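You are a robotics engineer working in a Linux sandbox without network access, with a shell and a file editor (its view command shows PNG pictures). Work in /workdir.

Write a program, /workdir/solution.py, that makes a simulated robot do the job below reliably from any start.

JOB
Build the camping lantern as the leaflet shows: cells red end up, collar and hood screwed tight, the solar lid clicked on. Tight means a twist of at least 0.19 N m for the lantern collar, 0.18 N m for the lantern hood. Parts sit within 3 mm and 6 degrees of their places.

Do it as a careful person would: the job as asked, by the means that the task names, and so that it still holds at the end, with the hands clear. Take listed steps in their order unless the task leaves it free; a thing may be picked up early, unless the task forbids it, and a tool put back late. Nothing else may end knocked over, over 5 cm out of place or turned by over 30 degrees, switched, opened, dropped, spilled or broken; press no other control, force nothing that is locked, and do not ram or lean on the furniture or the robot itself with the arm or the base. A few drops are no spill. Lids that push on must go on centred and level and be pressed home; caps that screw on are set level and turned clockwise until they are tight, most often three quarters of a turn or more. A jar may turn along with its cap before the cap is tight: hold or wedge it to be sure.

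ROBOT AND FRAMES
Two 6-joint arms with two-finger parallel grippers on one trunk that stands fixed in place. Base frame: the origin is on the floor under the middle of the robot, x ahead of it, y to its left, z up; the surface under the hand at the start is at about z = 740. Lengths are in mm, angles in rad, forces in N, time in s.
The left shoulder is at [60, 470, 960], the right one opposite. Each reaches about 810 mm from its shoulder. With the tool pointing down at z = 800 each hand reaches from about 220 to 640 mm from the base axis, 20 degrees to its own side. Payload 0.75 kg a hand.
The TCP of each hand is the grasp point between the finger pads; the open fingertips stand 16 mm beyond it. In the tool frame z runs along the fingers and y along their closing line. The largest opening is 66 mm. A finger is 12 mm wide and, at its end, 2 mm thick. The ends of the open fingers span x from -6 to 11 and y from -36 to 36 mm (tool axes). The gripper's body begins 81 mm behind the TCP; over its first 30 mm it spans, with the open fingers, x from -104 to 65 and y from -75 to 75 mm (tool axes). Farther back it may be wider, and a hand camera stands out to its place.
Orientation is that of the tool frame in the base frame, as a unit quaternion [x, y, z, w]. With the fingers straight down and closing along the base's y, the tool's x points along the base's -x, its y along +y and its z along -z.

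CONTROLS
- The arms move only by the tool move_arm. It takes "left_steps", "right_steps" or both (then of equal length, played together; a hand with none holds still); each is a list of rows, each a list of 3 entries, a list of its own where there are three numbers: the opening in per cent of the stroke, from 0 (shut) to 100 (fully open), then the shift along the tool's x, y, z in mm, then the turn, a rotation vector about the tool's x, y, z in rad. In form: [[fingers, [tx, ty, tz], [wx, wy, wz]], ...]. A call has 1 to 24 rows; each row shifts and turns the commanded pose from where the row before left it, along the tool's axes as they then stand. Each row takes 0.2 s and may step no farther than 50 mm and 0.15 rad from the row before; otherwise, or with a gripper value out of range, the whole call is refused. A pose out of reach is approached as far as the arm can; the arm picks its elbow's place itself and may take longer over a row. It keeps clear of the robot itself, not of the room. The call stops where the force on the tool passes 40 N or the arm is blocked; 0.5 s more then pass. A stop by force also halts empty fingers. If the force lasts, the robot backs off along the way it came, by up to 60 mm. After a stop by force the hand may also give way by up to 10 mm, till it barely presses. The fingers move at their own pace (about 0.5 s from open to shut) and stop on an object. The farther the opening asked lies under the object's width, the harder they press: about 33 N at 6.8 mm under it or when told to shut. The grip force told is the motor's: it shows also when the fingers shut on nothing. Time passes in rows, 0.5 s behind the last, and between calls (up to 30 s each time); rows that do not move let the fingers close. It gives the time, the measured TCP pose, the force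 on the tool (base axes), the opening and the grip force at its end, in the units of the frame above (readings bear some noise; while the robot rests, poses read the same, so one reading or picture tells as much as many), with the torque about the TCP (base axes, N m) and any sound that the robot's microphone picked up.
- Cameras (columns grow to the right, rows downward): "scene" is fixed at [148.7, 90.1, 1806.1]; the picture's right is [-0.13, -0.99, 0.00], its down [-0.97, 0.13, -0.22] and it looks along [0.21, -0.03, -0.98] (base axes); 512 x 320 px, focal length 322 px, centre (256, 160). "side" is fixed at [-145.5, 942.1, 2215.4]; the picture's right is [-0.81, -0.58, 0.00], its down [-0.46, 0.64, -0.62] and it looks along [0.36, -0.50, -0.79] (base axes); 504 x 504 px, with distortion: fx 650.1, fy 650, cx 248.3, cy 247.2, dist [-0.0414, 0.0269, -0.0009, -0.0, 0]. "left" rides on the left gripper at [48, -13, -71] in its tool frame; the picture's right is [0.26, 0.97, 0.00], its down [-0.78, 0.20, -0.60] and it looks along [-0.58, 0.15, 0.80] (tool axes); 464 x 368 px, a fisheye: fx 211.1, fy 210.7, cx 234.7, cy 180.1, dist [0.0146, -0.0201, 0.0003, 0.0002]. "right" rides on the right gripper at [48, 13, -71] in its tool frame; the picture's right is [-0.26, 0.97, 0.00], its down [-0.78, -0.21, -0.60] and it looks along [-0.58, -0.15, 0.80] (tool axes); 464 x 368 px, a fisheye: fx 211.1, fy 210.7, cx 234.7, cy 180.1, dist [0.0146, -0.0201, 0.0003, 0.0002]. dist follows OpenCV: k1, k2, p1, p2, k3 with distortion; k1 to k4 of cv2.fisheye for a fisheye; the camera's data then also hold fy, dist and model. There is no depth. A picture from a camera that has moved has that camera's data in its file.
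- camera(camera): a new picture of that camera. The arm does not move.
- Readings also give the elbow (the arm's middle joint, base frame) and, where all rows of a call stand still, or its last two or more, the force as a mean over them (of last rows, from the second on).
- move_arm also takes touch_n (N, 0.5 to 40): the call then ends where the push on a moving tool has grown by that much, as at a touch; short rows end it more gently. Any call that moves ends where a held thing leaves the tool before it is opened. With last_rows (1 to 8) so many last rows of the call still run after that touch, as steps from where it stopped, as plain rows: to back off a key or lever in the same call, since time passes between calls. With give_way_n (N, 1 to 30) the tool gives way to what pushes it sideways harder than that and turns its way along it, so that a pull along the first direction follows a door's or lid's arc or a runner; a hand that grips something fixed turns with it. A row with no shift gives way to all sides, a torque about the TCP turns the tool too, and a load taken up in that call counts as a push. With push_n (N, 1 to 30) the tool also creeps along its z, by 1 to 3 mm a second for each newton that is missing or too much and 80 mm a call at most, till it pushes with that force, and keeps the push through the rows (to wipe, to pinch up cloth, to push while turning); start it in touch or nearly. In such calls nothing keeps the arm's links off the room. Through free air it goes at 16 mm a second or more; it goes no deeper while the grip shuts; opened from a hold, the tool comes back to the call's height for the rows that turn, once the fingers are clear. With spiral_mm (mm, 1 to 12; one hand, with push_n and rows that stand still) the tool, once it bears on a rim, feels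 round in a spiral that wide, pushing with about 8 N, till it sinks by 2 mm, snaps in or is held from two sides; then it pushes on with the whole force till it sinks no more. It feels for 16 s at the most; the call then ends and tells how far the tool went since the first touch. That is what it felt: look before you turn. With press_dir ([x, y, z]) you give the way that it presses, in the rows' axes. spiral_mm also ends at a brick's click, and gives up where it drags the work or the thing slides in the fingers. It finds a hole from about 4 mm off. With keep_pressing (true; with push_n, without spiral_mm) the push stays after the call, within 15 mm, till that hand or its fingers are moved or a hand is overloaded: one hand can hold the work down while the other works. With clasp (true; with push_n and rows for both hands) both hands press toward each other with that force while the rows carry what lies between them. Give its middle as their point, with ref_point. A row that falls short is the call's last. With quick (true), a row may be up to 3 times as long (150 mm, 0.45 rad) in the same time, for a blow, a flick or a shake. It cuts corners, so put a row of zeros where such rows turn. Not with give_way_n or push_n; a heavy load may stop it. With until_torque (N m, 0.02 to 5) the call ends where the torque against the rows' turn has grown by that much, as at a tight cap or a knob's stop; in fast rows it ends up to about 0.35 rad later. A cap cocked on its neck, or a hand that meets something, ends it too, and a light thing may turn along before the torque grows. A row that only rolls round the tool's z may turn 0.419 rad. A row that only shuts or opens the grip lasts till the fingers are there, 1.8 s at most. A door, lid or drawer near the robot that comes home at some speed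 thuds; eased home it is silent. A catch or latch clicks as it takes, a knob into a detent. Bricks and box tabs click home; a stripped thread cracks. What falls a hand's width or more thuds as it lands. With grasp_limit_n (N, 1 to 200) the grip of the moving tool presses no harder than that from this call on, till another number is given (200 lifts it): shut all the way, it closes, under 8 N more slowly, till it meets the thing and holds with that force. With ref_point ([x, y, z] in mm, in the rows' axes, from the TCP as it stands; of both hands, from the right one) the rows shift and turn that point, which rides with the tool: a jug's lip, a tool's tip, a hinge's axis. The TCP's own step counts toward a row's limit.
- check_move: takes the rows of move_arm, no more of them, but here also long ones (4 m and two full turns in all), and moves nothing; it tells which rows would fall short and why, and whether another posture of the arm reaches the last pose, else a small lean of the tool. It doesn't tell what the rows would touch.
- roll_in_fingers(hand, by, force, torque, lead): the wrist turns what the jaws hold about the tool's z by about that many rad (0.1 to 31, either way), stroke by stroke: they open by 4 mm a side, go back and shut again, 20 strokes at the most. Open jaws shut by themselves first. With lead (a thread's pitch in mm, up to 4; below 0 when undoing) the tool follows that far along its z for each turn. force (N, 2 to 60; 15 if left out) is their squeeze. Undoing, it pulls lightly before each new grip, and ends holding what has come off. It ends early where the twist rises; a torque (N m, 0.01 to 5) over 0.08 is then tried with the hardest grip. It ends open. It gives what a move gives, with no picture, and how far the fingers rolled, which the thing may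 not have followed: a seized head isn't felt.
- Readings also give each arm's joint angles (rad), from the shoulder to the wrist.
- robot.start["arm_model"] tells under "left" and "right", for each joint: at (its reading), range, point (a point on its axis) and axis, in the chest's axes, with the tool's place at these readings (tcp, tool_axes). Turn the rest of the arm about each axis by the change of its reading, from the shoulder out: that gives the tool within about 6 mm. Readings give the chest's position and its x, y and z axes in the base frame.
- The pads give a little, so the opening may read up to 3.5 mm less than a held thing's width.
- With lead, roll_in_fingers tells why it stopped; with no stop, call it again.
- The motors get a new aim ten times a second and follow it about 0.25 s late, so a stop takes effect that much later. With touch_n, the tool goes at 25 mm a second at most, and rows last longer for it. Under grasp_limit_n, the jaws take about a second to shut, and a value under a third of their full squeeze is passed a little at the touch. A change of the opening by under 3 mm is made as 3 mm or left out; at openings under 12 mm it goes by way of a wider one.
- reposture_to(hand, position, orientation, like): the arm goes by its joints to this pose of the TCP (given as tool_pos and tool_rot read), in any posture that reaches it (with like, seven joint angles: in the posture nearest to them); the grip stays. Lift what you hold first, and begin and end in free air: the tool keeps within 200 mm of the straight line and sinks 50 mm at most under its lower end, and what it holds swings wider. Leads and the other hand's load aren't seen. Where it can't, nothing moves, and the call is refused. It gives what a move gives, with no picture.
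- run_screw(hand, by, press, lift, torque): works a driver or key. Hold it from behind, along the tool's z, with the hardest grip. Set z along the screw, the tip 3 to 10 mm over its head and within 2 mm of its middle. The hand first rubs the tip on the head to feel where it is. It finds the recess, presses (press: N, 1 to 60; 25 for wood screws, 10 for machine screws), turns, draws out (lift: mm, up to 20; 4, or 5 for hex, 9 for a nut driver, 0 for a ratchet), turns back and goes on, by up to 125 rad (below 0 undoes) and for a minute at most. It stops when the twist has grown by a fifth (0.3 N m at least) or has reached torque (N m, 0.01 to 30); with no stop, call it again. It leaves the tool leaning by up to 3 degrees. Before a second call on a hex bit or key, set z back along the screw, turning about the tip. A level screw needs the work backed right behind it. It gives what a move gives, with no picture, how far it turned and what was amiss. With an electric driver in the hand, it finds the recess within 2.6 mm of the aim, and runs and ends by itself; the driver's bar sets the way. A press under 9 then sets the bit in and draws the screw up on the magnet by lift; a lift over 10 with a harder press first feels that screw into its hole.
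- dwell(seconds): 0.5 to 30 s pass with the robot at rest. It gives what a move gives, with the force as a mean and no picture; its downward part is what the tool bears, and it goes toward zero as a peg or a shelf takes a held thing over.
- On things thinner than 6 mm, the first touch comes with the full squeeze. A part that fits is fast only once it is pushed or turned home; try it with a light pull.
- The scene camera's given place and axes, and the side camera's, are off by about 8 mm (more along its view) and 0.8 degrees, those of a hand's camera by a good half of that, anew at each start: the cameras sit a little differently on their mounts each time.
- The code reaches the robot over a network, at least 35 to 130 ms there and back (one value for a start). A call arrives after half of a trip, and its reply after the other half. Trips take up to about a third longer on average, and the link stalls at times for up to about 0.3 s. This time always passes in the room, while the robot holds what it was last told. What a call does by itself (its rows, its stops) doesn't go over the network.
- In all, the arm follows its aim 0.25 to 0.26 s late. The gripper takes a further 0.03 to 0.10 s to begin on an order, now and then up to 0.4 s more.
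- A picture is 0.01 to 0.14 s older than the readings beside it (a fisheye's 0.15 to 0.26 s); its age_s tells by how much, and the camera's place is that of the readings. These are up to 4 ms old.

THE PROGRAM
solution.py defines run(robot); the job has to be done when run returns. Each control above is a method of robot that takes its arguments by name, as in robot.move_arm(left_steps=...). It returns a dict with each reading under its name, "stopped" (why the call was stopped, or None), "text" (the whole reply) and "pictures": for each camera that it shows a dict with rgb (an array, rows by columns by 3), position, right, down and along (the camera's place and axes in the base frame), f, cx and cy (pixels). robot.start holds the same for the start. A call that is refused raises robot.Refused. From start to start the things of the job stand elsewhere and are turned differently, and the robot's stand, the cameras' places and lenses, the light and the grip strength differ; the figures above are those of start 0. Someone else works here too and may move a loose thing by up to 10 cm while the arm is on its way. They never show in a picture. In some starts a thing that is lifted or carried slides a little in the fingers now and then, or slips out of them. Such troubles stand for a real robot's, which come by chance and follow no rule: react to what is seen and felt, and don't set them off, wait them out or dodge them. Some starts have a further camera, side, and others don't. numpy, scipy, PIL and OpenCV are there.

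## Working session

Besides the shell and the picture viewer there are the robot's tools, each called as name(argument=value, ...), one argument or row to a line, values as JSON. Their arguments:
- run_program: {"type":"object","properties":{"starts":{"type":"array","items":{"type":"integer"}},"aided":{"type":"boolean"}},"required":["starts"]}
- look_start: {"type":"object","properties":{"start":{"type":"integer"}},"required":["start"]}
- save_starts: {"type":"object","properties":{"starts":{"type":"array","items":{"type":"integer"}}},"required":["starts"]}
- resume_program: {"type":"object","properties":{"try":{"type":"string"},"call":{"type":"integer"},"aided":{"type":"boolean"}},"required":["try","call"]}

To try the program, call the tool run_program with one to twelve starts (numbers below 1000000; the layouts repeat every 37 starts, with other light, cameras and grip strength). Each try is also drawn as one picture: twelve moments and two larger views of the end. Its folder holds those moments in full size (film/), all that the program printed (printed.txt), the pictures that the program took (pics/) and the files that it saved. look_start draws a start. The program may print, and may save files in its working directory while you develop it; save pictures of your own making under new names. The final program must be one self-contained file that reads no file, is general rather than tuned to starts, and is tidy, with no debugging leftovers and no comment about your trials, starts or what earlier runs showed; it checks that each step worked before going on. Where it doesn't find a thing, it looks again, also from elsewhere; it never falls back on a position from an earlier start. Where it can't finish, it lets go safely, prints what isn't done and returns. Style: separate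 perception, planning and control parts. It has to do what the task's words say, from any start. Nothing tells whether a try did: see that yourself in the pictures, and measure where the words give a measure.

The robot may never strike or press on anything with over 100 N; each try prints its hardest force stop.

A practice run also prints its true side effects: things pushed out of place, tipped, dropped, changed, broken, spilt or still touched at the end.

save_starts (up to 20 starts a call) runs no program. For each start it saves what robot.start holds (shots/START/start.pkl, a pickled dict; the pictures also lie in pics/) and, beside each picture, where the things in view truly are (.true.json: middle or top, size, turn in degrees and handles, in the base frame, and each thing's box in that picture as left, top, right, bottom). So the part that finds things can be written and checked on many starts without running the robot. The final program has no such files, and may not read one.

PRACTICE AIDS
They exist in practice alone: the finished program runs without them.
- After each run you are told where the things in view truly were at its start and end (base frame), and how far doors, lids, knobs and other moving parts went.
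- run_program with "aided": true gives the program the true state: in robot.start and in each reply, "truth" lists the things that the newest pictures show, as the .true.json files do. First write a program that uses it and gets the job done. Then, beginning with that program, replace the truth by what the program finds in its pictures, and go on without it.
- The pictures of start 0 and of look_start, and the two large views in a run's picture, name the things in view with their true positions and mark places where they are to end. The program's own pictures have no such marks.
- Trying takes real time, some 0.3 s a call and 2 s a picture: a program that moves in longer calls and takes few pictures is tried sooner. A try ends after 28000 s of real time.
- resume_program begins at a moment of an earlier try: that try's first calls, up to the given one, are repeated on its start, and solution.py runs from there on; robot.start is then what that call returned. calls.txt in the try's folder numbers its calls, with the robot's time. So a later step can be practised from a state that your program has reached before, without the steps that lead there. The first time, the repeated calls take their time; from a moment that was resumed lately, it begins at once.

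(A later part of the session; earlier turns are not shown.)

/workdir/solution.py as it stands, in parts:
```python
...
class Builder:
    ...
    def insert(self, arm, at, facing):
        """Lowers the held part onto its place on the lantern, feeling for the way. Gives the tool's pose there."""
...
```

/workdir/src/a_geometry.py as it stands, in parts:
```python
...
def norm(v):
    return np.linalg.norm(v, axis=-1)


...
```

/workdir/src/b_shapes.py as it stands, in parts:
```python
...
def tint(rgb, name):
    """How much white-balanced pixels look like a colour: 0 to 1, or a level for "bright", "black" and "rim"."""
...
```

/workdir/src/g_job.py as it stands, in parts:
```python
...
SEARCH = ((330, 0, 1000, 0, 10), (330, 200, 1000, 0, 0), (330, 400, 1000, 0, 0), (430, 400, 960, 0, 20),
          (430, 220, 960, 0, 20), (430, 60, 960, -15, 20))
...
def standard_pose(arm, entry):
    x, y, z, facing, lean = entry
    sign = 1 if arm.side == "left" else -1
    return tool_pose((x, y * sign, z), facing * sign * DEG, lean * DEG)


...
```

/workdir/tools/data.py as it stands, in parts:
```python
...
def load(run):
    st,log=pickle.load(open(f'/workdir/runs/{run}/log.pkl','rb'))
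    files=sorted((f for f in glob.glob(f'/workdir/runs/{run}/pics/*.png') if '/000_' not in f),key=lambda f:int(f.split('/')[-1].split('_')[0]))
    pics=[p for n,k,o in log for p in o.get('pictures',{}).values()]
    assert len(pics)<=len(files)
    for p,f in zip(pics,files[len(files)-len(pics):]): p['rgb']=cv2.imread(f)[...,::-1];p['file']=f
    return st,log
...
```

run_program(
  starts=[301,340,379,418,457,496,535,574,613,660,699,742],
)

```text
start 301: the program ran to its end; ended at 1021 s after 843 calls; force stops 0; side effects: none; picture: runs/020_start301/film.png
truly, at the start (base frame, mm): lantern foot middle [382.0, -12.0, 760.0], turned 3.0 degrees; lantern cell middle [294.0, 346.0, 765.0], turned -26.0 degrees; lantern cell middle [440.0, 277.0, 765.0], turned -97.0 degrees; lantern cell middle [535.0, 164.0, 765.0], turned 128.0 degrees; lamp tower middle [464.0, 162.0, 760.0], turned -134.0 degrees; lantern globe middle [496.0, -42.0, 770.0], turned -25.0 degrees; mirror cone middle [386.0, -93.0, 749.0], turned 98.0 degrees; lantern collar middle [508.0, 295.0, 793.0], turned -63.0 degrees; lantern hood middle [401.0, -205.0, 749.0], turned -10.0 degrees; solar lid middle [503.0, -149.0, 745.0], turned -91.0 degrees; lantern leaflet middle [720.0, -20.0, 873.0], turned -93.0 degrees
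truly, at the end (base frame, mm): lantern foot middle [293.0, -22.0, 760.0], turned -57.0 degrees; lantern cell middle [294.0, -36.0, 769.0], turned -86.0 degrees; lantern cell middle [280.0, -16.0, 769.0], turned -86.0 degrees; lantern cell middle [305.0, -15.0, 769.0], turned 16.0 degrees; lamp tower middle [293.0, -23.0, 827.0], turned -81.0 degrees; lantern globe middle [293.0, -22.0, 831.0], turned 30.0 degrees; mirror cone middle [293.0, -22.0, 858.0], turned -22.0 degrees; lantern collar middle [293.0, -22.0, 823.0], turned 5.0 degrees; lantern hood middle [293.0, -22.0, 876.0], turned 73.0 degrees; solar lid middle [293.0, -22.0, 886.0], turned -164.0 degrees; green solar torch middle [340.0, -565.0, 764.0], turned -90.0 degrees; orange plug middle [501.0, 596.0, 746.0], turned -90.0 degrees; torch box lid flap middle [353.0, -687.0, 741.0], turned to -0.0 degrees (shut 90.0, open 0.0)
truly, parts that move: torch box lid flap turns from 90 (shut) to 0 (open) degrees: -0 at the start, -0 to -0 on the way, -0 at the end; torch box right lid wing turns from 90 (shut) to 0 (open) degrees: 0 at the start, 0 to 0 on the way, 0 at the end; torch box lid turns from 90 (shut) to 0 (open) degrees: 0 at the start, 0 to 0 on the way, 0 at the end; torch box left lid wing turns from 90 (shut) to 0 (open) degrees: 0 at the start, 0 to 0 on the way, 0 at the end
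The lantern is built: collar and hood felt tight, and the lid clicked.

start 340: the program ran to its end; ended at 1125 s after 929 calls; force stops 0; side effects: none; picture: runs/020_start340/film.png
truly, at the start (base frame, mm): lantern foot middle [377.0, 99.0, 760.0], turned 145.0 degrees; lantern cell middle [307.0, 411.0, 765.0], turned -78.0 degrees; lantern cell middle [383.0, 325.0, 769.0], turned -90.0 degrees; lantern cell middle [456.0, 226.0, 765.0], turned 169.0 degrees; lamp tower middle [569.0, 255.0, 760.0], turned 173.0 degrees; lantern globe middle [364.0, -147.0, 770.0], turned 58.0 degrees; mirror cone middle [431.0, -46.0, 749.0], turned 42.0 degrees; lantern collar middle [465.0, 368.0, 793.0], turned -76.0 degrees; lantern hood middle [503.0, 167.0, 749.0], turned 98.0 degrees; solar lid middle [526.0, 47.0, 745.0], turned -127.0 degrees; lantern leaflet middle [740.0, 194.0, 873.0], turned -89.0 degrees
truly, at the end (base frame, mm): lantern foot middle [295.0, 20.0, 760.0], turned 97.0 degrees; lantern cell middle [300.0, 33.0, 769.0], turned -177.0 degrees; lantern cell middle [281.0, 18.0, 769.0], turned 123.0 degrees; lantern cell middle [303.0, 9.0, 769.0], turned 150.0 degrees; lamp tower middle [294.0, 20.0, 827.0], turned -133.0 degrees; lantern globe middle [294.0, 20.0, 831.0], turned -52.0 degrees; mirror cone middle [294.0, 20.0, 858.0], turned 86.0 degrees; lantern collar middle [295.0, 20.0, 823.0], turned -21.0 degrees; lantern hood middle [295.0, 20.0, 876.0], turned 153.0 degrees; solar lid middle [295.0, 20.0, 886.0], turned -45.0 degrees; green solar torch middle [340.0, -515.0, 764.0], turned -90.0 degrees; torch box lid flap middle [353.0, -637.0, 741.0], turned to -0.0 degrees (shut 90.0, open 0.0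); orange plug middle [501.0, 646.0, 746.0], turned -90.0 degrees; torch box left lid wing middle [227.0, -740.0, 741.0], turned to 0.0 degrees (shut 90.0, open 0.0); torch box lid middle [353.0, -744.0, 741.0], turned to 0.0 degrees (shut 90.0, open 0.0)
truly, parts that move: torch box lid flap turns from 90 (shut) to 0 (open) degrees: -0 at the start, -0 to -0 on the way, -0 at the end; torch box left lid wing turns from 90 (shut) to 0 (open) degrees: 0 at the start, 0 to 0 on the way, 0 at the end; torch box lid turns from 90 (shut) to 0 (open) degrees: 0 at the start, 0 to 0 on the way, 0 at the end; torch box right lid wing turns from 90 (shut) to 0 (open) degrees: 0 at the start, 0 to 0 on the way, 0 at the end
The lantern is built: collar and hood felt tight, and the lid clicked.

start 379: the program ran to its end; ended at 1082 s after 867 calls; force stops 0; side effects: none; picture: runs/020_start379/film.png
truly, at the start (base frame, mm): lantern foot middle [316.0, 93.0, 760.0], turned -7.0 degrees; lantern cell middle [435.0, 353.0, 765.0], turned 31.0 degrees; lantern cell middle [395.0, -15.0, 765.0], turned 9.0 degrees; lantern cell middle [463.0, -41.0, 765.0], turned -107.0 degrees; lamp tower middle [523.0, 10.0, 760.0], turned 142.0 degrees; lantern globe middle [299.0, -41.0, 770.0], turned 17.0 degrees; mirror cone middle [445.0, -176.0, 749.0], turned -119.0 degrees; lantern collar middle [391.0, -79.0, 793.0], turned -84.0 degrees; lantern hood middle [543.0, -213.0, 749.0], turned 71.0 degrees; solar lid middle [384.0, -296.0, 745.0], turned -21.0 degrees
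truly, at the end (base frame, mm): lantern foot middle [305.0, -153.0, 760.0], turned 25.0 degrees; lantern cell middle [297.0, -164.0, 769.0], turned 14.0 degrees; lantern cell middle [319.0, -154.0, 769.0], turned -36.0 degrees; lantern cell middle [299.0, -140.0, 769.0], turned 126.0 degrees; lamp tower middle [305.0, -152.0, 827.0], turned 25.0 degrees; lantern globe middle [305.0, -152.0, 831.0], turned -109.0 degrees; mirror cone middle [305.0, -152.0, 858.0], turned 136.0 degrees; lantern collar middle [305.0, -153.0, 823.0], turned 76.0 degrees; lantern hood middle [305.0, -153.0, 876.0], turned -178.0 degrees; solar lid middle [305.0, -153.0, 886.0], turned -97.0 degrees; green solar torch middle [340.0, -614.0, 764.0], turned -90.0 degrees; orange plug middle [501.0, 546.0, 746.0], turned -90.0 degrees; torch box lid flap middle [353.0, -737.0, 741.0], turned to -0.0 degrees (shut 90.0, open 0.0)
truly, parts that move: torch box lid flap turns from 90 (shut) to 0 (open) degrees: -0 at the start, -0 to -0 on the way, -0 at the end
The lantern is built: collar and hood felt tight, and the lid clicked.

start 418: the program ran to its end; ended at 1072 s after 903 calls; force stops 0; side effects: none; picture: runs/020_start418/film.png
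truly, at the start (base frame, mm): lantern foot middle [286.0, 219.0, 760.0], turned -176.0 degrees; lantern cell middle [548.0, 270.0, 765.0], turned 59.0 degrees; lantern cell middle [383.0, 275.0, 769.0], turned -90.0 degrees; lantern cell middle [540.0, 115.0, 765.0], turned -5.0 degrees; lamp tower middle [467.0, 109.0, 760.0], turned -58.0 degrees; lantern globe middle [551.0, 8.0, 770.0], turned -123.0 degrees; mirror cone middle [325.0, -222.0, 749.0], turned -27.0 degrees; lantern collar middle [507.0, 190.0, 793.0], turned -72.0 degrees; lantern hood middle [372.0, -63.0, 749.0], turned -180.0 degrees; solar lid middle [320.0, 72.0, 745.0], turned -39.0 degrees
truly, at the end (base frame, mm): lantern foot middle [310.0, 175.0, 760.0], turned 147.0 degrees; lantern cell middle [324.0, 175.0, 769.0], turned 78.0 degrees; lantern cell middle [304.0, 188.0, 769.0], turned -75.0 degrees; lantern cell middle [303.0, 163.0, 769.0], turned -83.0 degrees; lamp tower middle [310.0, 175.0, 827.0], turned 7.0 degrees; lantern globe middle [310.0, 175.0, 831.0], turned -43.0 degrees; mirror cone middle [311.0, 175.0, 858.0], turned 68.0 degrees; lantern collar middle [310.0, 175.0, 823.0], turned 41.0 degrees; lantern hood middle [310.0, 175.0, 876.0], turned -77.0 degrees; solar lid middle [310.0, 175.0, 886.0], turned 53.0 degrees; green solar torch middle [340.0, -565.0, 764.0], turned -90.0 degrees; orange plug middle [501.0, 596.0, 746.0], turned -90.0 degrees; torch box lid flap middle [353.0, -687.0, 741.0], turned to -0.0 degrees (shut 90.0, open 0.0)
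truly, parts that move: torch box lid flap turns from 90 (shut) to 0 (open) degrees: -0 at the start, -0 to -0 on the way, -0 at the end; torch box right lid wing turns from 90 (shut) to 0 (open) degrees: 0 at the start, 0 to 0 on the way, 0 at the end; torch box lid turns from 90 (shut) to 0 (open) degrees: 0 at the start, 0 to 0 on the way, 0 at the end
The lantern is built: collar and hood felt tight, and the lid clicked.

start 457: the program ran to its end; ended at 1065 s after 859 calls; force stops 0; side effects: none; picture: runs/020_start457/film.png
truly, at the start (base frame, mm): lantern foot middle [474.0, 86.0, 760.0], turned -138.0 degrees; lantern cell middle [296.0, 70.0, 765.0], turned -129.0 degrees; lantern cell middle [355.0, -26.0, 765.0], turned -132.0 degrees; lantern cell middle [422.0, -135.0, 765.0], turned -51.0 degrees; lamp tower middle [505.0, -16.0, 760.0], turned 42.0 degrees; lantern globe middle [496.0, -145.0, 770.0], turned 64.0 degrees; mirror cone middle [481.0, -414.0, 749.0], turned 43.0 degrees; lantern collar middle [535.0, -253.0, 793.0], turned -134.0 degrees; lantern hood middle [297.0, -332.0, 749.0], turned 125.0 degrees; solar lid middle [325.0, -516.0, 745.0], turned 30.0 degrees; orange plug middle [501.0, 296.0, 746.0], turned -90.0 degrees; lantern leaflet middle [728.0, -276.0, 873.0], turned -88.0 degrees
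truly, at the end (base frame, mm): lantern foot middle [307.0, -100.0, 760.0], turned 175.0 degrees; lantern cell middle [295.0, -93.0, 769.0], turned 146.0 degrees; lantern cell middle [307.0, -114.0, 769.0], turned -39.0 degrees; lantern cell middle [320.0, -95.0, 769.0], turned -54.0 degrees; lamp tower middle [307.0, -100.0, 827.0], turned -92.0 degrees; lantern globe middle [307.0, -100.0, 831.0], turned -37.0 degrees; mirror cone middle [308.0, -100.0, 858.0], turned -30.0 degrees; lantern collar middle [307.0, -100.0, 823.0], turned 30.0 degrees; lantern hood middle [307.0, -100.0, 876.0], turned -109.0 degrees; solar lid middle [307.0, -100.0, 886.0], turned -4.0 degrees; orange plug middle [501.0, 296.0, 746.0], turned -90.0 degrees
The lantern is built: collar and hood felt tight, and the lid clicked.

start 496: the program ran to its end; ended at 1093 s after 957 calls; force stops 0; side effects: none; picture: runs/020_start496/film.png
truly, at the start (base frame, mm): lantern foot middle [363.0, 83.0, 760.0], turned -43.0 degrees; lantern cell middle [473.0, 349.0, 765.0], turned -10.0 degrees; lantern cell middle [524.0, 231.0, 765.0], turned -8.0 degrees; lantern cell middle [468.0, 172.0, 765.0], turned 76.0 degrees; lamp tower middle [565.0, 134.0, 760.0], turned -88.0 degrees; lantern globe middle [543.0, -73.0, 770.0], turned -19.0 degrees; mirror cone middle [320.0, -223.0, 749.0], turned -129.0 degrees; lantern collar middle [476.0, 66.0, 793.0], turned 45.0 degrees; lantern hood middle [459.0, -155.0, 749.0], turned -93.0 degrees; solar lid middle [315.0, -86.0, 745.0], turned -90.0 degrees
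truly, at the end (base frame, mm): lantern foot middle [295.0, 15.0, 760.0], turned -55.0 degrees; lantern cell middle [296.0, 1.0, 769.0], turned -79.0 degrees; lantern cell middle [283.0, 21.0, 769.0], turned -10.0 degrees; lantern cell middle [307.0, 23.0, 769.0], turned -45.0 degrees; lamp tower middle [295.0, 15.0, 827.0], turned -15.0 degrees; lantern globe middle [295.0, 14.0, 831.0], turned -129.0 degrees; mirror cone middle [295.0, 15.0, 858.0], turned 125.0 degrees; lantern collar middle [295.0, 15.0, 823.0], turned 144.0 degrees; lantern hood middle [295.0, 15.0, 876.0], turned 8.0 degrees; solar lid middle [295.0, 15.0, 886.0], turned -91.0 degrees; green solar torch middle [340.0, -565.0, 764.0], turned -90.0 degrees; orange plug middle [501.0, 596.0, 746.0], turned -90.0 degrees; torch box lid flap middle [353.0, -687.0, 741.0], turned to -0.0 degrees (shut 90.0, open 0.0)
truly, parts that move: torch box lid flap turns from 90 (shut) to 0 (open) degrees: -0 at the start, -0 to -0 on the way, -0 at the end; torch box right lid wing turns from 90 (shut) to 0 (open) degrees: 0 at the start, 0 to 0 on the way, 0 at the end; torch box lid turns from 90 (shut) to 0 (open) degrees: 0 at the start, 0 to 0 on the way, 0 at the end
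The lantern is built: collar and hood felt tight, and the lid clicked.

start 535: the program ran to its end; ended at 1042 s after 829 calls; force stops 0; side effects: none; picture: runs/020_start535/film.png
truly, at the start (base frame, mm): lantern foot middle [402.0, 57.0, 760.0], turned -131.0 degrees; lantern cell middle [404.0, 455.0, 765.0], turned -141.0 degrees; lantern cell middle [515.0, 144.0, 765.0], turned 97.0 degrees; lantern cell middle [474.0, 128.0, 765.0], turned -71.0 degrees; lamp tower middle [449.0, 374.0, 760.0], turned 2.0 degrees; lantern globe middle [510.0, -140.0, 770.0], turned -133.0 degrees; mirror cone middle [376.0, -43.0, 749.0], turned -160.0 degrees; lantern collar middle [543.0, 218.0, 793.0], turned -96.0 degrees; lantern hood middle [504.0, 31.0, 749.0], turned -74.0 degrees; solar lid middle [339.0, -172.0, 745.0], turned 40.0 degrees; orange plug middle [501.0, 596.0, 746.0], turned -90.0 degrees
truly, at the end (base frame, mm): lantern foot middle [305.0, 20.0, 760.0], turned -136.0 degrees; lantern cell middle [309.0, 33.0, 769.0], turned 106.0 degrees; lantern cell middle [292.0, 16.0, 769.0], turned -61.0 degrees; lantern cell middle [314.0, 10.0, 769.0], turned -78.0 degrees; lamp tower middle [305.0, 19.0, 827.0], turned 53.0 degrees; lantern globe middle [305.0, 20.0, 831.0], turned 136.0 degrees; mirror cone middle [305.0, 20.0, 858.0], turned -133.0 degrees; lantern collar middle [305.0, 20.0, 823.0], turned -6.0 degrees; lantern hood middle [305.0, 20.0, 876.0], turned -4.0 degrees; solar lid middle [305.0, 20.0, 886.0], turned -43.0 degrees; green solar torch middle [340.0, -565.0, 764.0], turned -90.0 degrees; orange plug middle [501.0, 596.0, 746.0], turned -90.0 degrees; torch box lid flap middle [353.0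, -687.0, 741.0], turned to -0.0 degrees (shut 90.0, open 0.0)
truly, parts that move: torch box lid flap turns from 90 (shut) to 0 (open) degrees: -0 at the start, -0 to -0 on the way, -0 at the end; torch box right lid wing turns from 90 (shut) to 0 (open) degrees: 0 at the start, 0 to 0 on the way, 0 at the end; torch box left lid wing turns from 90 (shut) to 0 (open) degrees: 0 at the start, 0 to 0 on the way, 0 at the end; torch box lid turns from 90 (shut) to 0 (open) degrees: 0 at the start, 0 to 0 on the way, 0 at the end
The lantern is built: collar and hood felt tight, and the lid clicked.

start 574: the program ran to its end; ended at 1049 s after 871 calls; force stops 0; side effects: none; picture: runs/020_start574/film.png
truly, at the start (base frame, mm): lantern foot middle [536.0, -9.0, 760.0], turned 75.0 degrees; lantern cell middle [297.0, 186.0, 765.0], turned 156.0 degrees; lantern cell middle [355.0, 155.0, 765.0], turned 114.0 degrees; lantern cell middle [384.0, 38.0, 765.0], turned -81.0 degrees; lamp tower middle [344.0, -50.0, 760.0], turned -78.0 degrees; lantern globe middle [626.0, -250.0, 770.0], turned 89.0 degrees; mirror cone middle [314.0, -233.0, 749.0], turned 156.0 degrees; lantern collar middle [565.0, 110.0, 793.0], turned 66.0 degrees; lantern hood middle [489.0, -122.0, 749.0], turned 124.0 degrees; solar lid middle [321.0, -365.0, 745.0], turned -17.0 degrees; lantern leaflet middle [724.0, 24.0, 873.0], turned -90.0 degrees
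truly, at the end (base frame, mm): lantern foot middle [303.0, 19.0, 760.0], turned 25.0 degrees; lantern cell middle [297.0, 32.0, 769.0], turned 140.0 degrees; lantern cell middle [295.0, 8.0, 769.0], turned -11.0 degrees; lantern cell middle [317.0, 18.0, 769.0], turned 143.0 degrees; lamp tower middle [302.0, 20.0, 827.0], turned -91.0 degrees; lantern globe middle [302.0, 20.0, 831.0], turned 8.0 degrees; mirror cone middle [303.0, 20.0, 858.0], turned 49.0 degrees; lantern collar middle [303.0, 19.0, 823.0], turned 159.0 degrees; lantern hood middle [303.0, 19.0, 876.0], turned -133.0 degrees; solar lid middle [303.0, 19.0, 886.0], turned -75.0 degrees; orange plug middle [501.0, 496.0, 746.0], turned -90.0 degrees; green solar torch middle [340.0, -665.0, 764.0], turned -90.0 degrees
truly, parts that move: torch box lid flap turns from 90 (shut) to 0 (open) degrees: -0 at the start, -0 to -0 on the way, -0 at the end
The lantern is built: collar and hood felt tight, and the lid clicked.

start 613: the program ran to its end; ended at 1162 s after 1018 calls; force stops 0; side effects: none; picture: runs/020_start613/film.png
truly, at the start (base frame, mm): lantern foot middle [464.0, -104.0, 760.0], turned -1.0 degrees; lantern cell middle [422.0, 316.0, 765.0], turned 171.0 degrees; lantern cell middle [510.0, 241.0, 765.0], turned -87.0 degrees; lantern cell middle [356.0, 104.0, 765.0], turned 169.0 degrees; lamp tower middle [377.0, -15.0, 760.0], turned -161.0 degrees; lantern globe middle [504.0, 38.0, 770.0], turned -179.0 degrees; mirror cone middle [387.0, -186.0, 749.0], turned 56.0 degrees; lantern collar middle [334.0, -89.0, 793.0], turned 7.0 degrees; lantern hood middle [562.0, -63.0, 749.0], turned 119.0 degrees; solar lid middle [476.0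, -361.0, 745.0], turned -86.0 degrees; lantern leaflet middle [721.0, -102.0, 873.0], turned -92.0 degrees
truly, at the end (base frame, mm): lantern foot middle [294.0, 18.0, 760.0], turned -52.0 degrees; lantern cell middle [305.0, 26.0, 769.0], turned 52.0 degrees; lantern cell middle [282.0, 23.0, 769.0], turned -84.0 degrees; lantern cell middle [296.0, 4.0, 769.0], turned 59.0 degrees; lamp tower middle [294.0, 18.0, 827.0], turned 151.0 degrees; lantern globe middle [294.0, 17.0, 831.0], turned -112.0 degrees; mirror cone middle [294.0, 18.0, 858.0], turned -48.0 degrees; lantern collar middle [294.0, 18.0, 823.0], turned 133.0 degrees; lantern hood middle [294.0, 18.0, 876.0], turned -142.0 degrees; solar lid middle [294.0, 18.0, 886.0], turned -136.0 degrees; orange plug middle [501.0, 496.0, 746.0], turned -90.0 degrees; green solar torch middle [340.0, -665.0, 764.0], turned -90.0 degrees
truly, parts that move: torch box lid flap turns from 90 (shut) to 0 (open) degrees: -0 at the start, -0 to -0 on the way, -0 at the end
The lantern is built: collar and hood felt tight, and the lid clicked.

start 660: the program ran to its end; ended at 1223 s after 974 calls; force stops 0; side effects: none; picture: runs/020_start660/film.png
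truly, at the start (base frame, mm): lantern foot middle [426.0, 43.0, 760.0], turned -122.0 degrees; lantern cell middle [387.0, 335.0, 747.0], turned -179.0 degrees; lantern cell middle [569.0, 189.0, 765.0], turned -162.0 degrees; lantern cell middle [452.0, 113.0, 765.0], turned -75.0 degrees; lamp tower middle [415.0, 117.0, 760.0], turned -180.0 degrees; lantern globe middle [380.0, -253.0, 770.0], turned 20.0 degrees; mirror cone middle [367.0, -156.0, 749.0], turned 9.0 degrees; lantern collar middle [566.0, 11.0, 793.0], turned 144.0 degrees; lantern hood middle [455.0, -95.0, 749.0], turned 136.0 degrees; solar lid middle [617.0, -280.0, 745.0], turned -168.0 degrees
truly, at the end (base frame, mm): lantern foot middle [352.0, 59.0, 760.0], turned -147.0 degrees; lantern cell middle [360.0, 47.0, 769.0], turned -8.0 degrees; lantern cell middle [339.0, 59.0, 769.0], turned 58.0 degrees; lantern cell middle [359.0, 71.0, 769.0], turned -176.0 degrees; lamp tower middle [352.0, 59.0, 827.0], turned 172.0 degrees; lantern globe middle [352.0, 59.0, 831.0], turned 82.0 degrees; mirror cone middle [352.0, 59.0, 858.0], turned 21.0 degrees; lantern collar middle [352.0, 59.0, 823.0], turned -76.0 degrees; lantern hood middle [352.0, 59.0, 876.0], turned 179.0 degrees; solar lid middle [352.0, 59.0, 886.0], turned -4.0 degrees; green solar torch middle [390.0, -615.0, 764.0], turned -90.0 degrees; orange plug middle [551.0, 546.0, 746.0], turned -90.0 degrees; torch box lid flap middle [403.0, -737.0, 741.0], turned to -0.0 degrees (shut 90.0, open 0.0)
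truly, parts that move: torch box lid flap turns from 90 (shut) to 0 (open) degrees: -0 at the start, -0 to -0 on the way, -0 at the end
The lantern is built: collar and hood felt tight, and the lid clicked.

start 699: the program ran to its end; ended at 1129 s after 970 calls; force stops 0; side effects: none; picture: runs/020_start699/film.png
truly, at the start (base frame, mm): lantern foot middle [457.0, -59.0, 760.0], turned 27.0 degrees; lantern cell middle [571.0, 148.0, 765.0], turned -98.0 degrees; lantern cell middle [326.0, 127.0, 765.0], turned 20.0 degrees; lantern cell middle [348.0, -40.0, 765.0], turned 32.0 degrees; lamp tower middle [331.0, 34.0, 760.0], turned -27.0 degrees; lantern globe middle [316.0, -143.0, 770.0], turned 99.0 degrees; mirror cone middle [541.0, -162.0, 749.0], turned -56.0 degrees; lantern collar middle [431.0, -193.0, 793.0], turned -166.0 degrees; lantern hood middle [311.0, -236.0, 749.0], turned 180.0 degrees; solar lid middle [548.0, -475.0, 745.0], turned 139.0 degrees; lantern leaflet middle [727.0, -110.0, 873.0], turned -91.0 degrees; orange plug middle [501.0, 396.0, 746.0], turned -90.0 degrees
truly, at the end (base frame, mm): lantern foot middle [500.0, -269.0, 760.0], turned -18.0 degrees; lantern cell middle [486.0, -272.0, 769.0], turned -157.0 degrees; lantern cell middle [504.0, -256.0, 769.0], turned -149.0 degrees; lantern cell middle [510.0, -279.0, 769.0], turned -73.0 degrees; lamp tower middle [501.0, -268.0, 827.0], turned -130.0 degrees; lantern globe middle [500.0, -268.0, 831.0], turned -54.0 degrees; mirror cone middle [500.0, -268.0, 858.0], turned 167.0 degrees; lantern collar middle [500.0, -269.0, 823.0], turned -71.0 degrees; lantern hood middle [500.0, -269.0, 876.0], turned -128.0 degrees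; solar lid middle [500.0, -269.0, 886.0], turned 4.0 degrees; orange plug middle [501.0, 396.0, 746.0], turned -90.0 degrees; green solar torch middle [340.0, -765.0, 764.0], turned -90.0 degrees
The lantern is built: collar and hood felt tight, and the lid clicked.

start 742: the program ran to its end; ended at 1187 s after 959 calls; force stops 0; side effects: none; picture: runs/020_start742/film.png
truly, at the start (base frame, mm): lantern foot middle [443.0, 63.0, 760.0], turned 91.0 degrees; lantern cell middle [476.0, 419.0, 765.0], turned 123.0 degrees; lantern cell middle [492.0, 346.0, 765.0], turned -106.0 degrees; lantern cell middle [569.0, -88.0, 765.0], turned -139.0 degrees; lamp tower middle [484.0, 173.0, 760.0], turned 119.0 degrees; lantern globe middle [383.0, -116.0, 770.0], turned -179.0 degrees; mirror cone middle [649.0, -260.0, 749.0], turned -50.0 degrees; lantern collar middle [595.0, 91.0, 793.0], turned -128.0 degrees; lantern hood middle [494.0, -15.0, 749.0], turned 87.0 degrees; solar lid middle [368.0, -209.0, 745.0], turned -84.0 degrees
truly, at the end (base frame, mm): lantern foot middle [355.0, 77.0, 760.0], turned 62.0 degrees; lantern cell middle [342.0, 84.0, 769.0], turned 95.0 degrees; lantern cell middle [366.0, 84.0, 769.0], turned 119.0 degrees; lantern cell middle [354.0, 63.0, 769.0], turned 173.0 degrees; lamp tower middle [354.0, 77.0, 827.0], turned 107.0 degrees; lantern globe middle [354.0, 76.0, 831.0], turned -124.0 degrees; mirror cone middle [354.0, 77.0, 858.0], turned 34.0 degrees; lantern collar middle [355.0, 77.0, 823.0], turned -19.0 degrees; lantern hood middle [355.0, 77.0, 876.0], turned 121.0 degrees; solar lid middle [355.0, 77.0, 886.0], turned 83.0 degrees; green solar torch middle [390.0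, -614.0, 764.0], turned -90.0 degrees; orange plug middle [551.0, 546.0, 746.0], turned -90.0 degrees; torch box lid flap middle [403.0, -737.0, 741.0], turned to -0.0 degrees (shut 90.0, open 0.0)
truly, parts that move: torch box lid flap turns from 90 (shut) to 0 (open) degrees: -0 at the start, -0 to -0 on the way, -0 at the end
The lantern is built: collar and hood felt tight, and the lid clicked.
```

```bash
cd /workdir; ls runs/020_start301 runs/020_start301/film; ls runs/020_start301/pics | wc -l; ls runs/020_start301/pics | tail -4; head -c 700 runs/020_start301/calls.txt; echo; tail -22 runs/020_start301/calls.txt | cut -c1-260; grep -ic "thud\|left the tool\|stopped" runs/020_*/calls.txt runs/018_start222/calls.txt
```

```text
runs/020_start301:
calls.txt
film
film.png
pics
printed.txt
solution.py

runs/020_start301/film:
00_0s.png
01_35s.png
02_76s.png
03_114s.png
04_178s.png
05_247s.png
06_344s.png
07_472s.png
08_652s.png
09_760s.png
10_889s.png
11_1021s.png
182
879_right.json
879_right.png
897_right.json
897_right.png
1 3.0 s move_arm
2 6.4 s move_arm
3 7.9 s move_arm
4 9.0 s dwell
5 9.1 s camera
6 10.6 s move_arm
7 11.7 s dwell
8 11.7 s camera
9 13.3 s move_arm
10 14.4 s dwell
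11 14.4 s camera
12 16.0 s move_arm
13 17.1 s dwell
14 17.1 s camera
15 20.5 s move_arm
16 21.6 s dwell
17 21.6 s camera
18 23.6 s move_arm
19 24.7 s dwell
20 24.8 s camera
21 26.8 s move_arm
22 27.8 s dwell
23 27.9 s camera
24 29.2 s move_arm
25 30.3 s dwell
26 30.4 s camera
27 33.7 s move_arm
28 34.8 s dwell
29 34.9 s camera
30 39.2 s move_arm
31 40.3 s dwell
32 40.4 s camera
33 43.0 s move_arm
34 44.0 s dwell
35 44.2 s camera
36 47.0 s move_arm
37 48.1 s dwell
38 48.1 s camera
39 52.5 s move_arm
40 53.6 s dwell
41 53.6 s camera

822 997.4 s dwell
823 997.5 s camera
824 998.8 s move_arm
825 999.5 s move_arm
826 1000.3 s move_arm
827 1001.1 s move_arm
828 1001.9 s move_arm
829 1002.6 s move_arm
830 1003.4 s move_arm
831 1004.2 s move_arm
832 1005.1 s move_arm
833 1005.9 s move_arm
834 1006.6 s move_arm
835 1007.4 s move_arm
836 1008.2 s move_arm
837 1011.8 s move_arm
838 1013.1 s move_arm
839 1014.5 s move_arm
840 1015.5 s dwell
841 1015.6 s camera
842 1016.8 s move_arm
843 1020.8 s move_arm
runs/020_start301/calls.txt:0
runs/020_start340/calls.txt:0
runs/020_start379/calls.txt:0
runs/020_start418/calls.txt:0
runs/020_start457/calls.txt:0
runs/020_start496/calls.txt:0
runs/020_start535/calls.txt:0
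runs/020_start574/calls.txt:0
runs/020_start613/calls.txt:0
runs/020_start660/calls.txt:0
runs/020_start699/calls.txt:0
runs/020_start742/calls.txt:0
runs/018_start222/calls.txt:0
```

View /workdir/runs/020_start660/film.png

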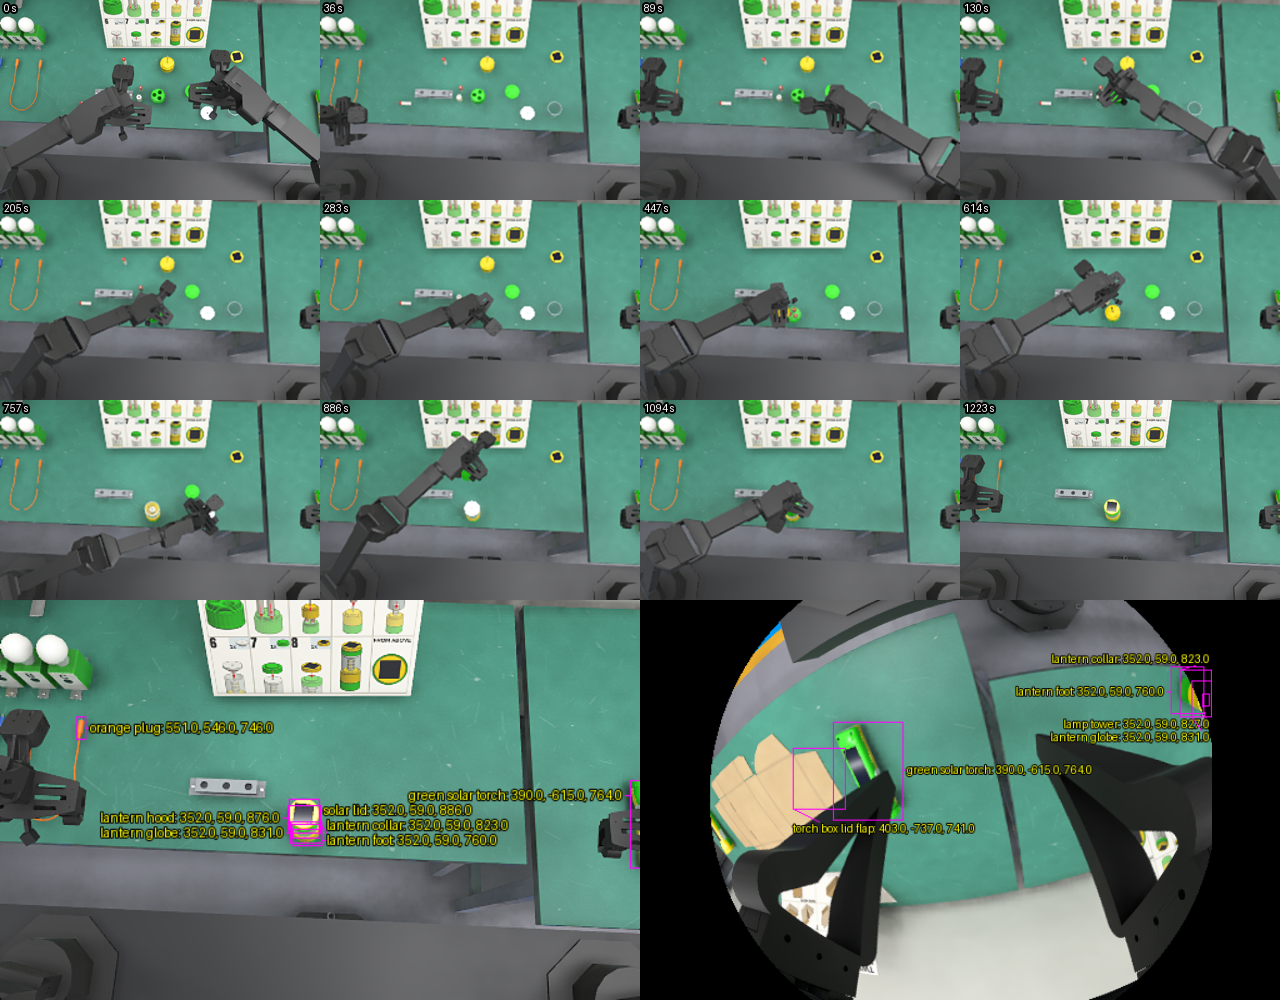

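```bash
cd /workdir && cat runs/020_start301/pics/897_right.json | head -c 600; echo; cat > tools/final_check.py <<'EOF'
import sys,glob,json,cv2,numpy as np
sys.path.insert(0,'/workdir/src')
from b_shapes import tint
tiles=[];lost=[]
for d in sorted(glob.glob(f'/workdir/runs/{sys.argv[1]}*')):
    F=sorted((f for f in glob.glob(d+'/pics/*.png') if '/000_' not in f),key=lambda f:int(f.split('/')[-1].split('_')[0]))
    T=[(int(l.split()[0]),float(l.split()[1])) for l in open(d+'/calls.txt') if l.split()[-1]=='camera']
    F=F[-len(T):];P=[json.load(open(f[:-3]+'json'))['position'] for f in F]
    high=[i for i in range(34,len(F)) if P[i][2]>1045]
    print(d[-3:],len(F),'search views at',[(i,T[i][1]) for i in high])
    best=None
    for i in range(34,len(F)):
        im=cv2.imread(F[i]);rgb=im[...,::-1].astype(np.float32)
        g=(tint(rgb,'green')>0.6).astype(np.uint8);n,lab,st,c=cv2.connectedComponentsWithStats(g)
        if n<2: continue
        k=1+st[1:,4].argmax();x,y,w,h,a=st[k]
        red=(tint(rgb[y:y+h,x:x+w],'red')>0.6).sum()*(a>1500)*(P[i][2]<905)
        if best is None or red>best[0]: best=(red,im,x+w//2,y+h//2)
    _,im,x,y=best;t=cv2.resize(cv2.getRectSubPix(im,(150,150),(float(x),float(y))),(220,220));cv2.putText(t,d[-3:],(4,16),0,0.55,(0,255,255));tiles.append(t)
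cv2.imwrite('/workdir/pics/final_cells.png',np.vstack([np.hstack(tiles[:6]),np.hstack(tiles[6:])]))
EOF
python3 tools/final_check.py 020; cmp solution.py runs/020_start301/solution.py && echo same
```

```text
{"position": [252.8, 24.1, 995.8], "right": [0.7656, 0.6382, 0.0805], "down": [0.4695, -0.6399, 0.6083], "along": [0.4398, -0.4279, -0.7896], "f": 211.1, "cx": 234.7, "cy": 180.1, "fy": 210.7, "dist": [0.0146, -0.0201, 0.0003, 0.0002], "model": "fisheye", "age_s": 0.2}
301 87 search views at [(62, 582.5)]
340 90 search views at [(67, 676.6)]
379 94 search views at [(36, 191.3)]
418 95 search views at []
457 96 search views at [(36, 185.1), (37, 189.4), (40, 201.3), (41, 204.8)]
496 95 search views at [(36, 184.5)]
535 84 search views at []
574 91 search views at []
613 98 search views at [(37, 187.6), (72, 680.8)]
660 103 search views at [(48, 317.6)]
699 93 search views at []
742 100 search views at []
same
```

View /workdir/pics/final_cells.png

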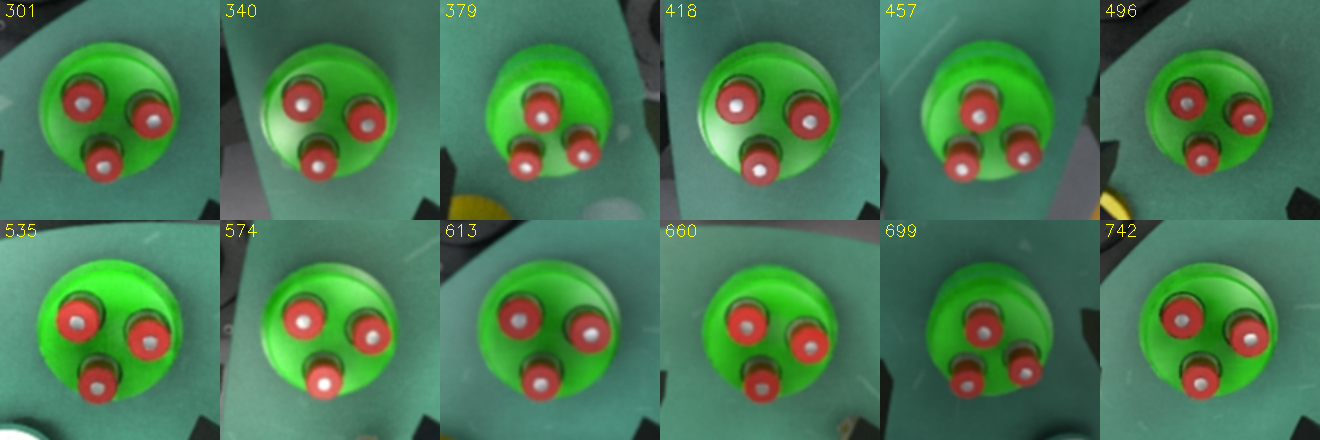

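```bash
cd /workdir && cat > tools/final_check2.py <<'EOF'
import sys,glob,json,cv2,numpy as np
sys.path.insert(0,'/workdir/src')
from g_job import *
class A: side='left'
class B: side='right'
S=np.array([standard_pose(a,e)((48,-13*(1 if a is A else -1),-71)) for a in (A,B) for e in SEARCH])
rows=[]
for d in sorted(glob.glob(f'/workdir/runs/{sys.argv[1]}*')):
    F=sorted((f for f in glob.glob(d+'/pics/*.png') if '/000_' not in f),key=lambda f:int(f.split('/')[-1].split('_')[0]))
    T=[(int(l.split()[0]),float(l.split()[1])) for l in open(d+'/calls.txt') if l.split()[-1]=='camera']
    F=F[-len(T):];P=np.array([json.load(open(f[:-3]+'json'))['position'] for f in F])
    s=[i for i in range(34,len(F)) if norm(S-P[i]).min()<32]
    for i in s:
        if i-1 in s or i+1 not in s: continue
        print(d[-3:],i,T[i-2:i+1])
        r=[cv2.resize(cv2.imread(F[j]),(260,206)) for j in (i-1,i)]
        cv2.putText(r[0],f'{d[-3:]} {T[i-1][1]:.0f}s',(4,16),0,0.55,(0,255,255));rows.append(np.hstack(r))
while len(rows)%3: rows.append(0*rows[0])
cv2.imwrite('/workdir/pics/final_lost.png',np.vstack([np.hstack(rows[i:i+3]) for i in range(0,len(rows),3)]))
EOF
python3 tools/final_check2.py 020
```

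```text
301 61 [(465, 559.8), (469, 570.6), (476, 579.4)]
340 66 [(542, 659.4), (545, 665.3), (551, 673.6)]
379 35 [(108, 150.5), (112, 178.4), (119, 188.0)]
457 35 [(108, 149.4), (111, 172.1), (118, 181.8)]
457 89 [(690, 842.3), (716, 881.4), (742, 920.9)]
496 35 [(108, 144.2), (112, 172.2), (119, 181.4)]
613 36 [(111, 167.9), (123, 178.4), (128, 184.6)]
613 71 [(570, 654.8), (585, 667.3), (592, 677.7)]
660 47 [(225, 292.5), (230, 304.4), (236, 314.6)]
```

View /workdir/pics/final_lost.png

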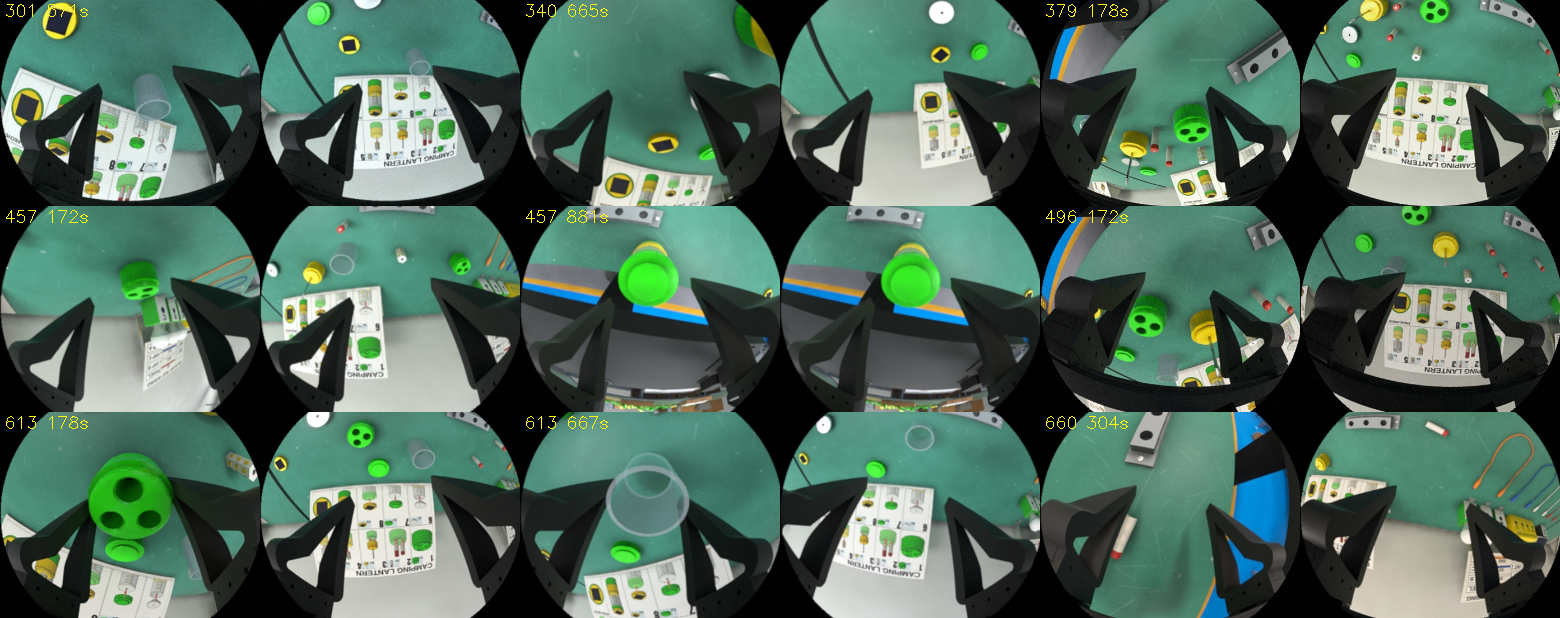

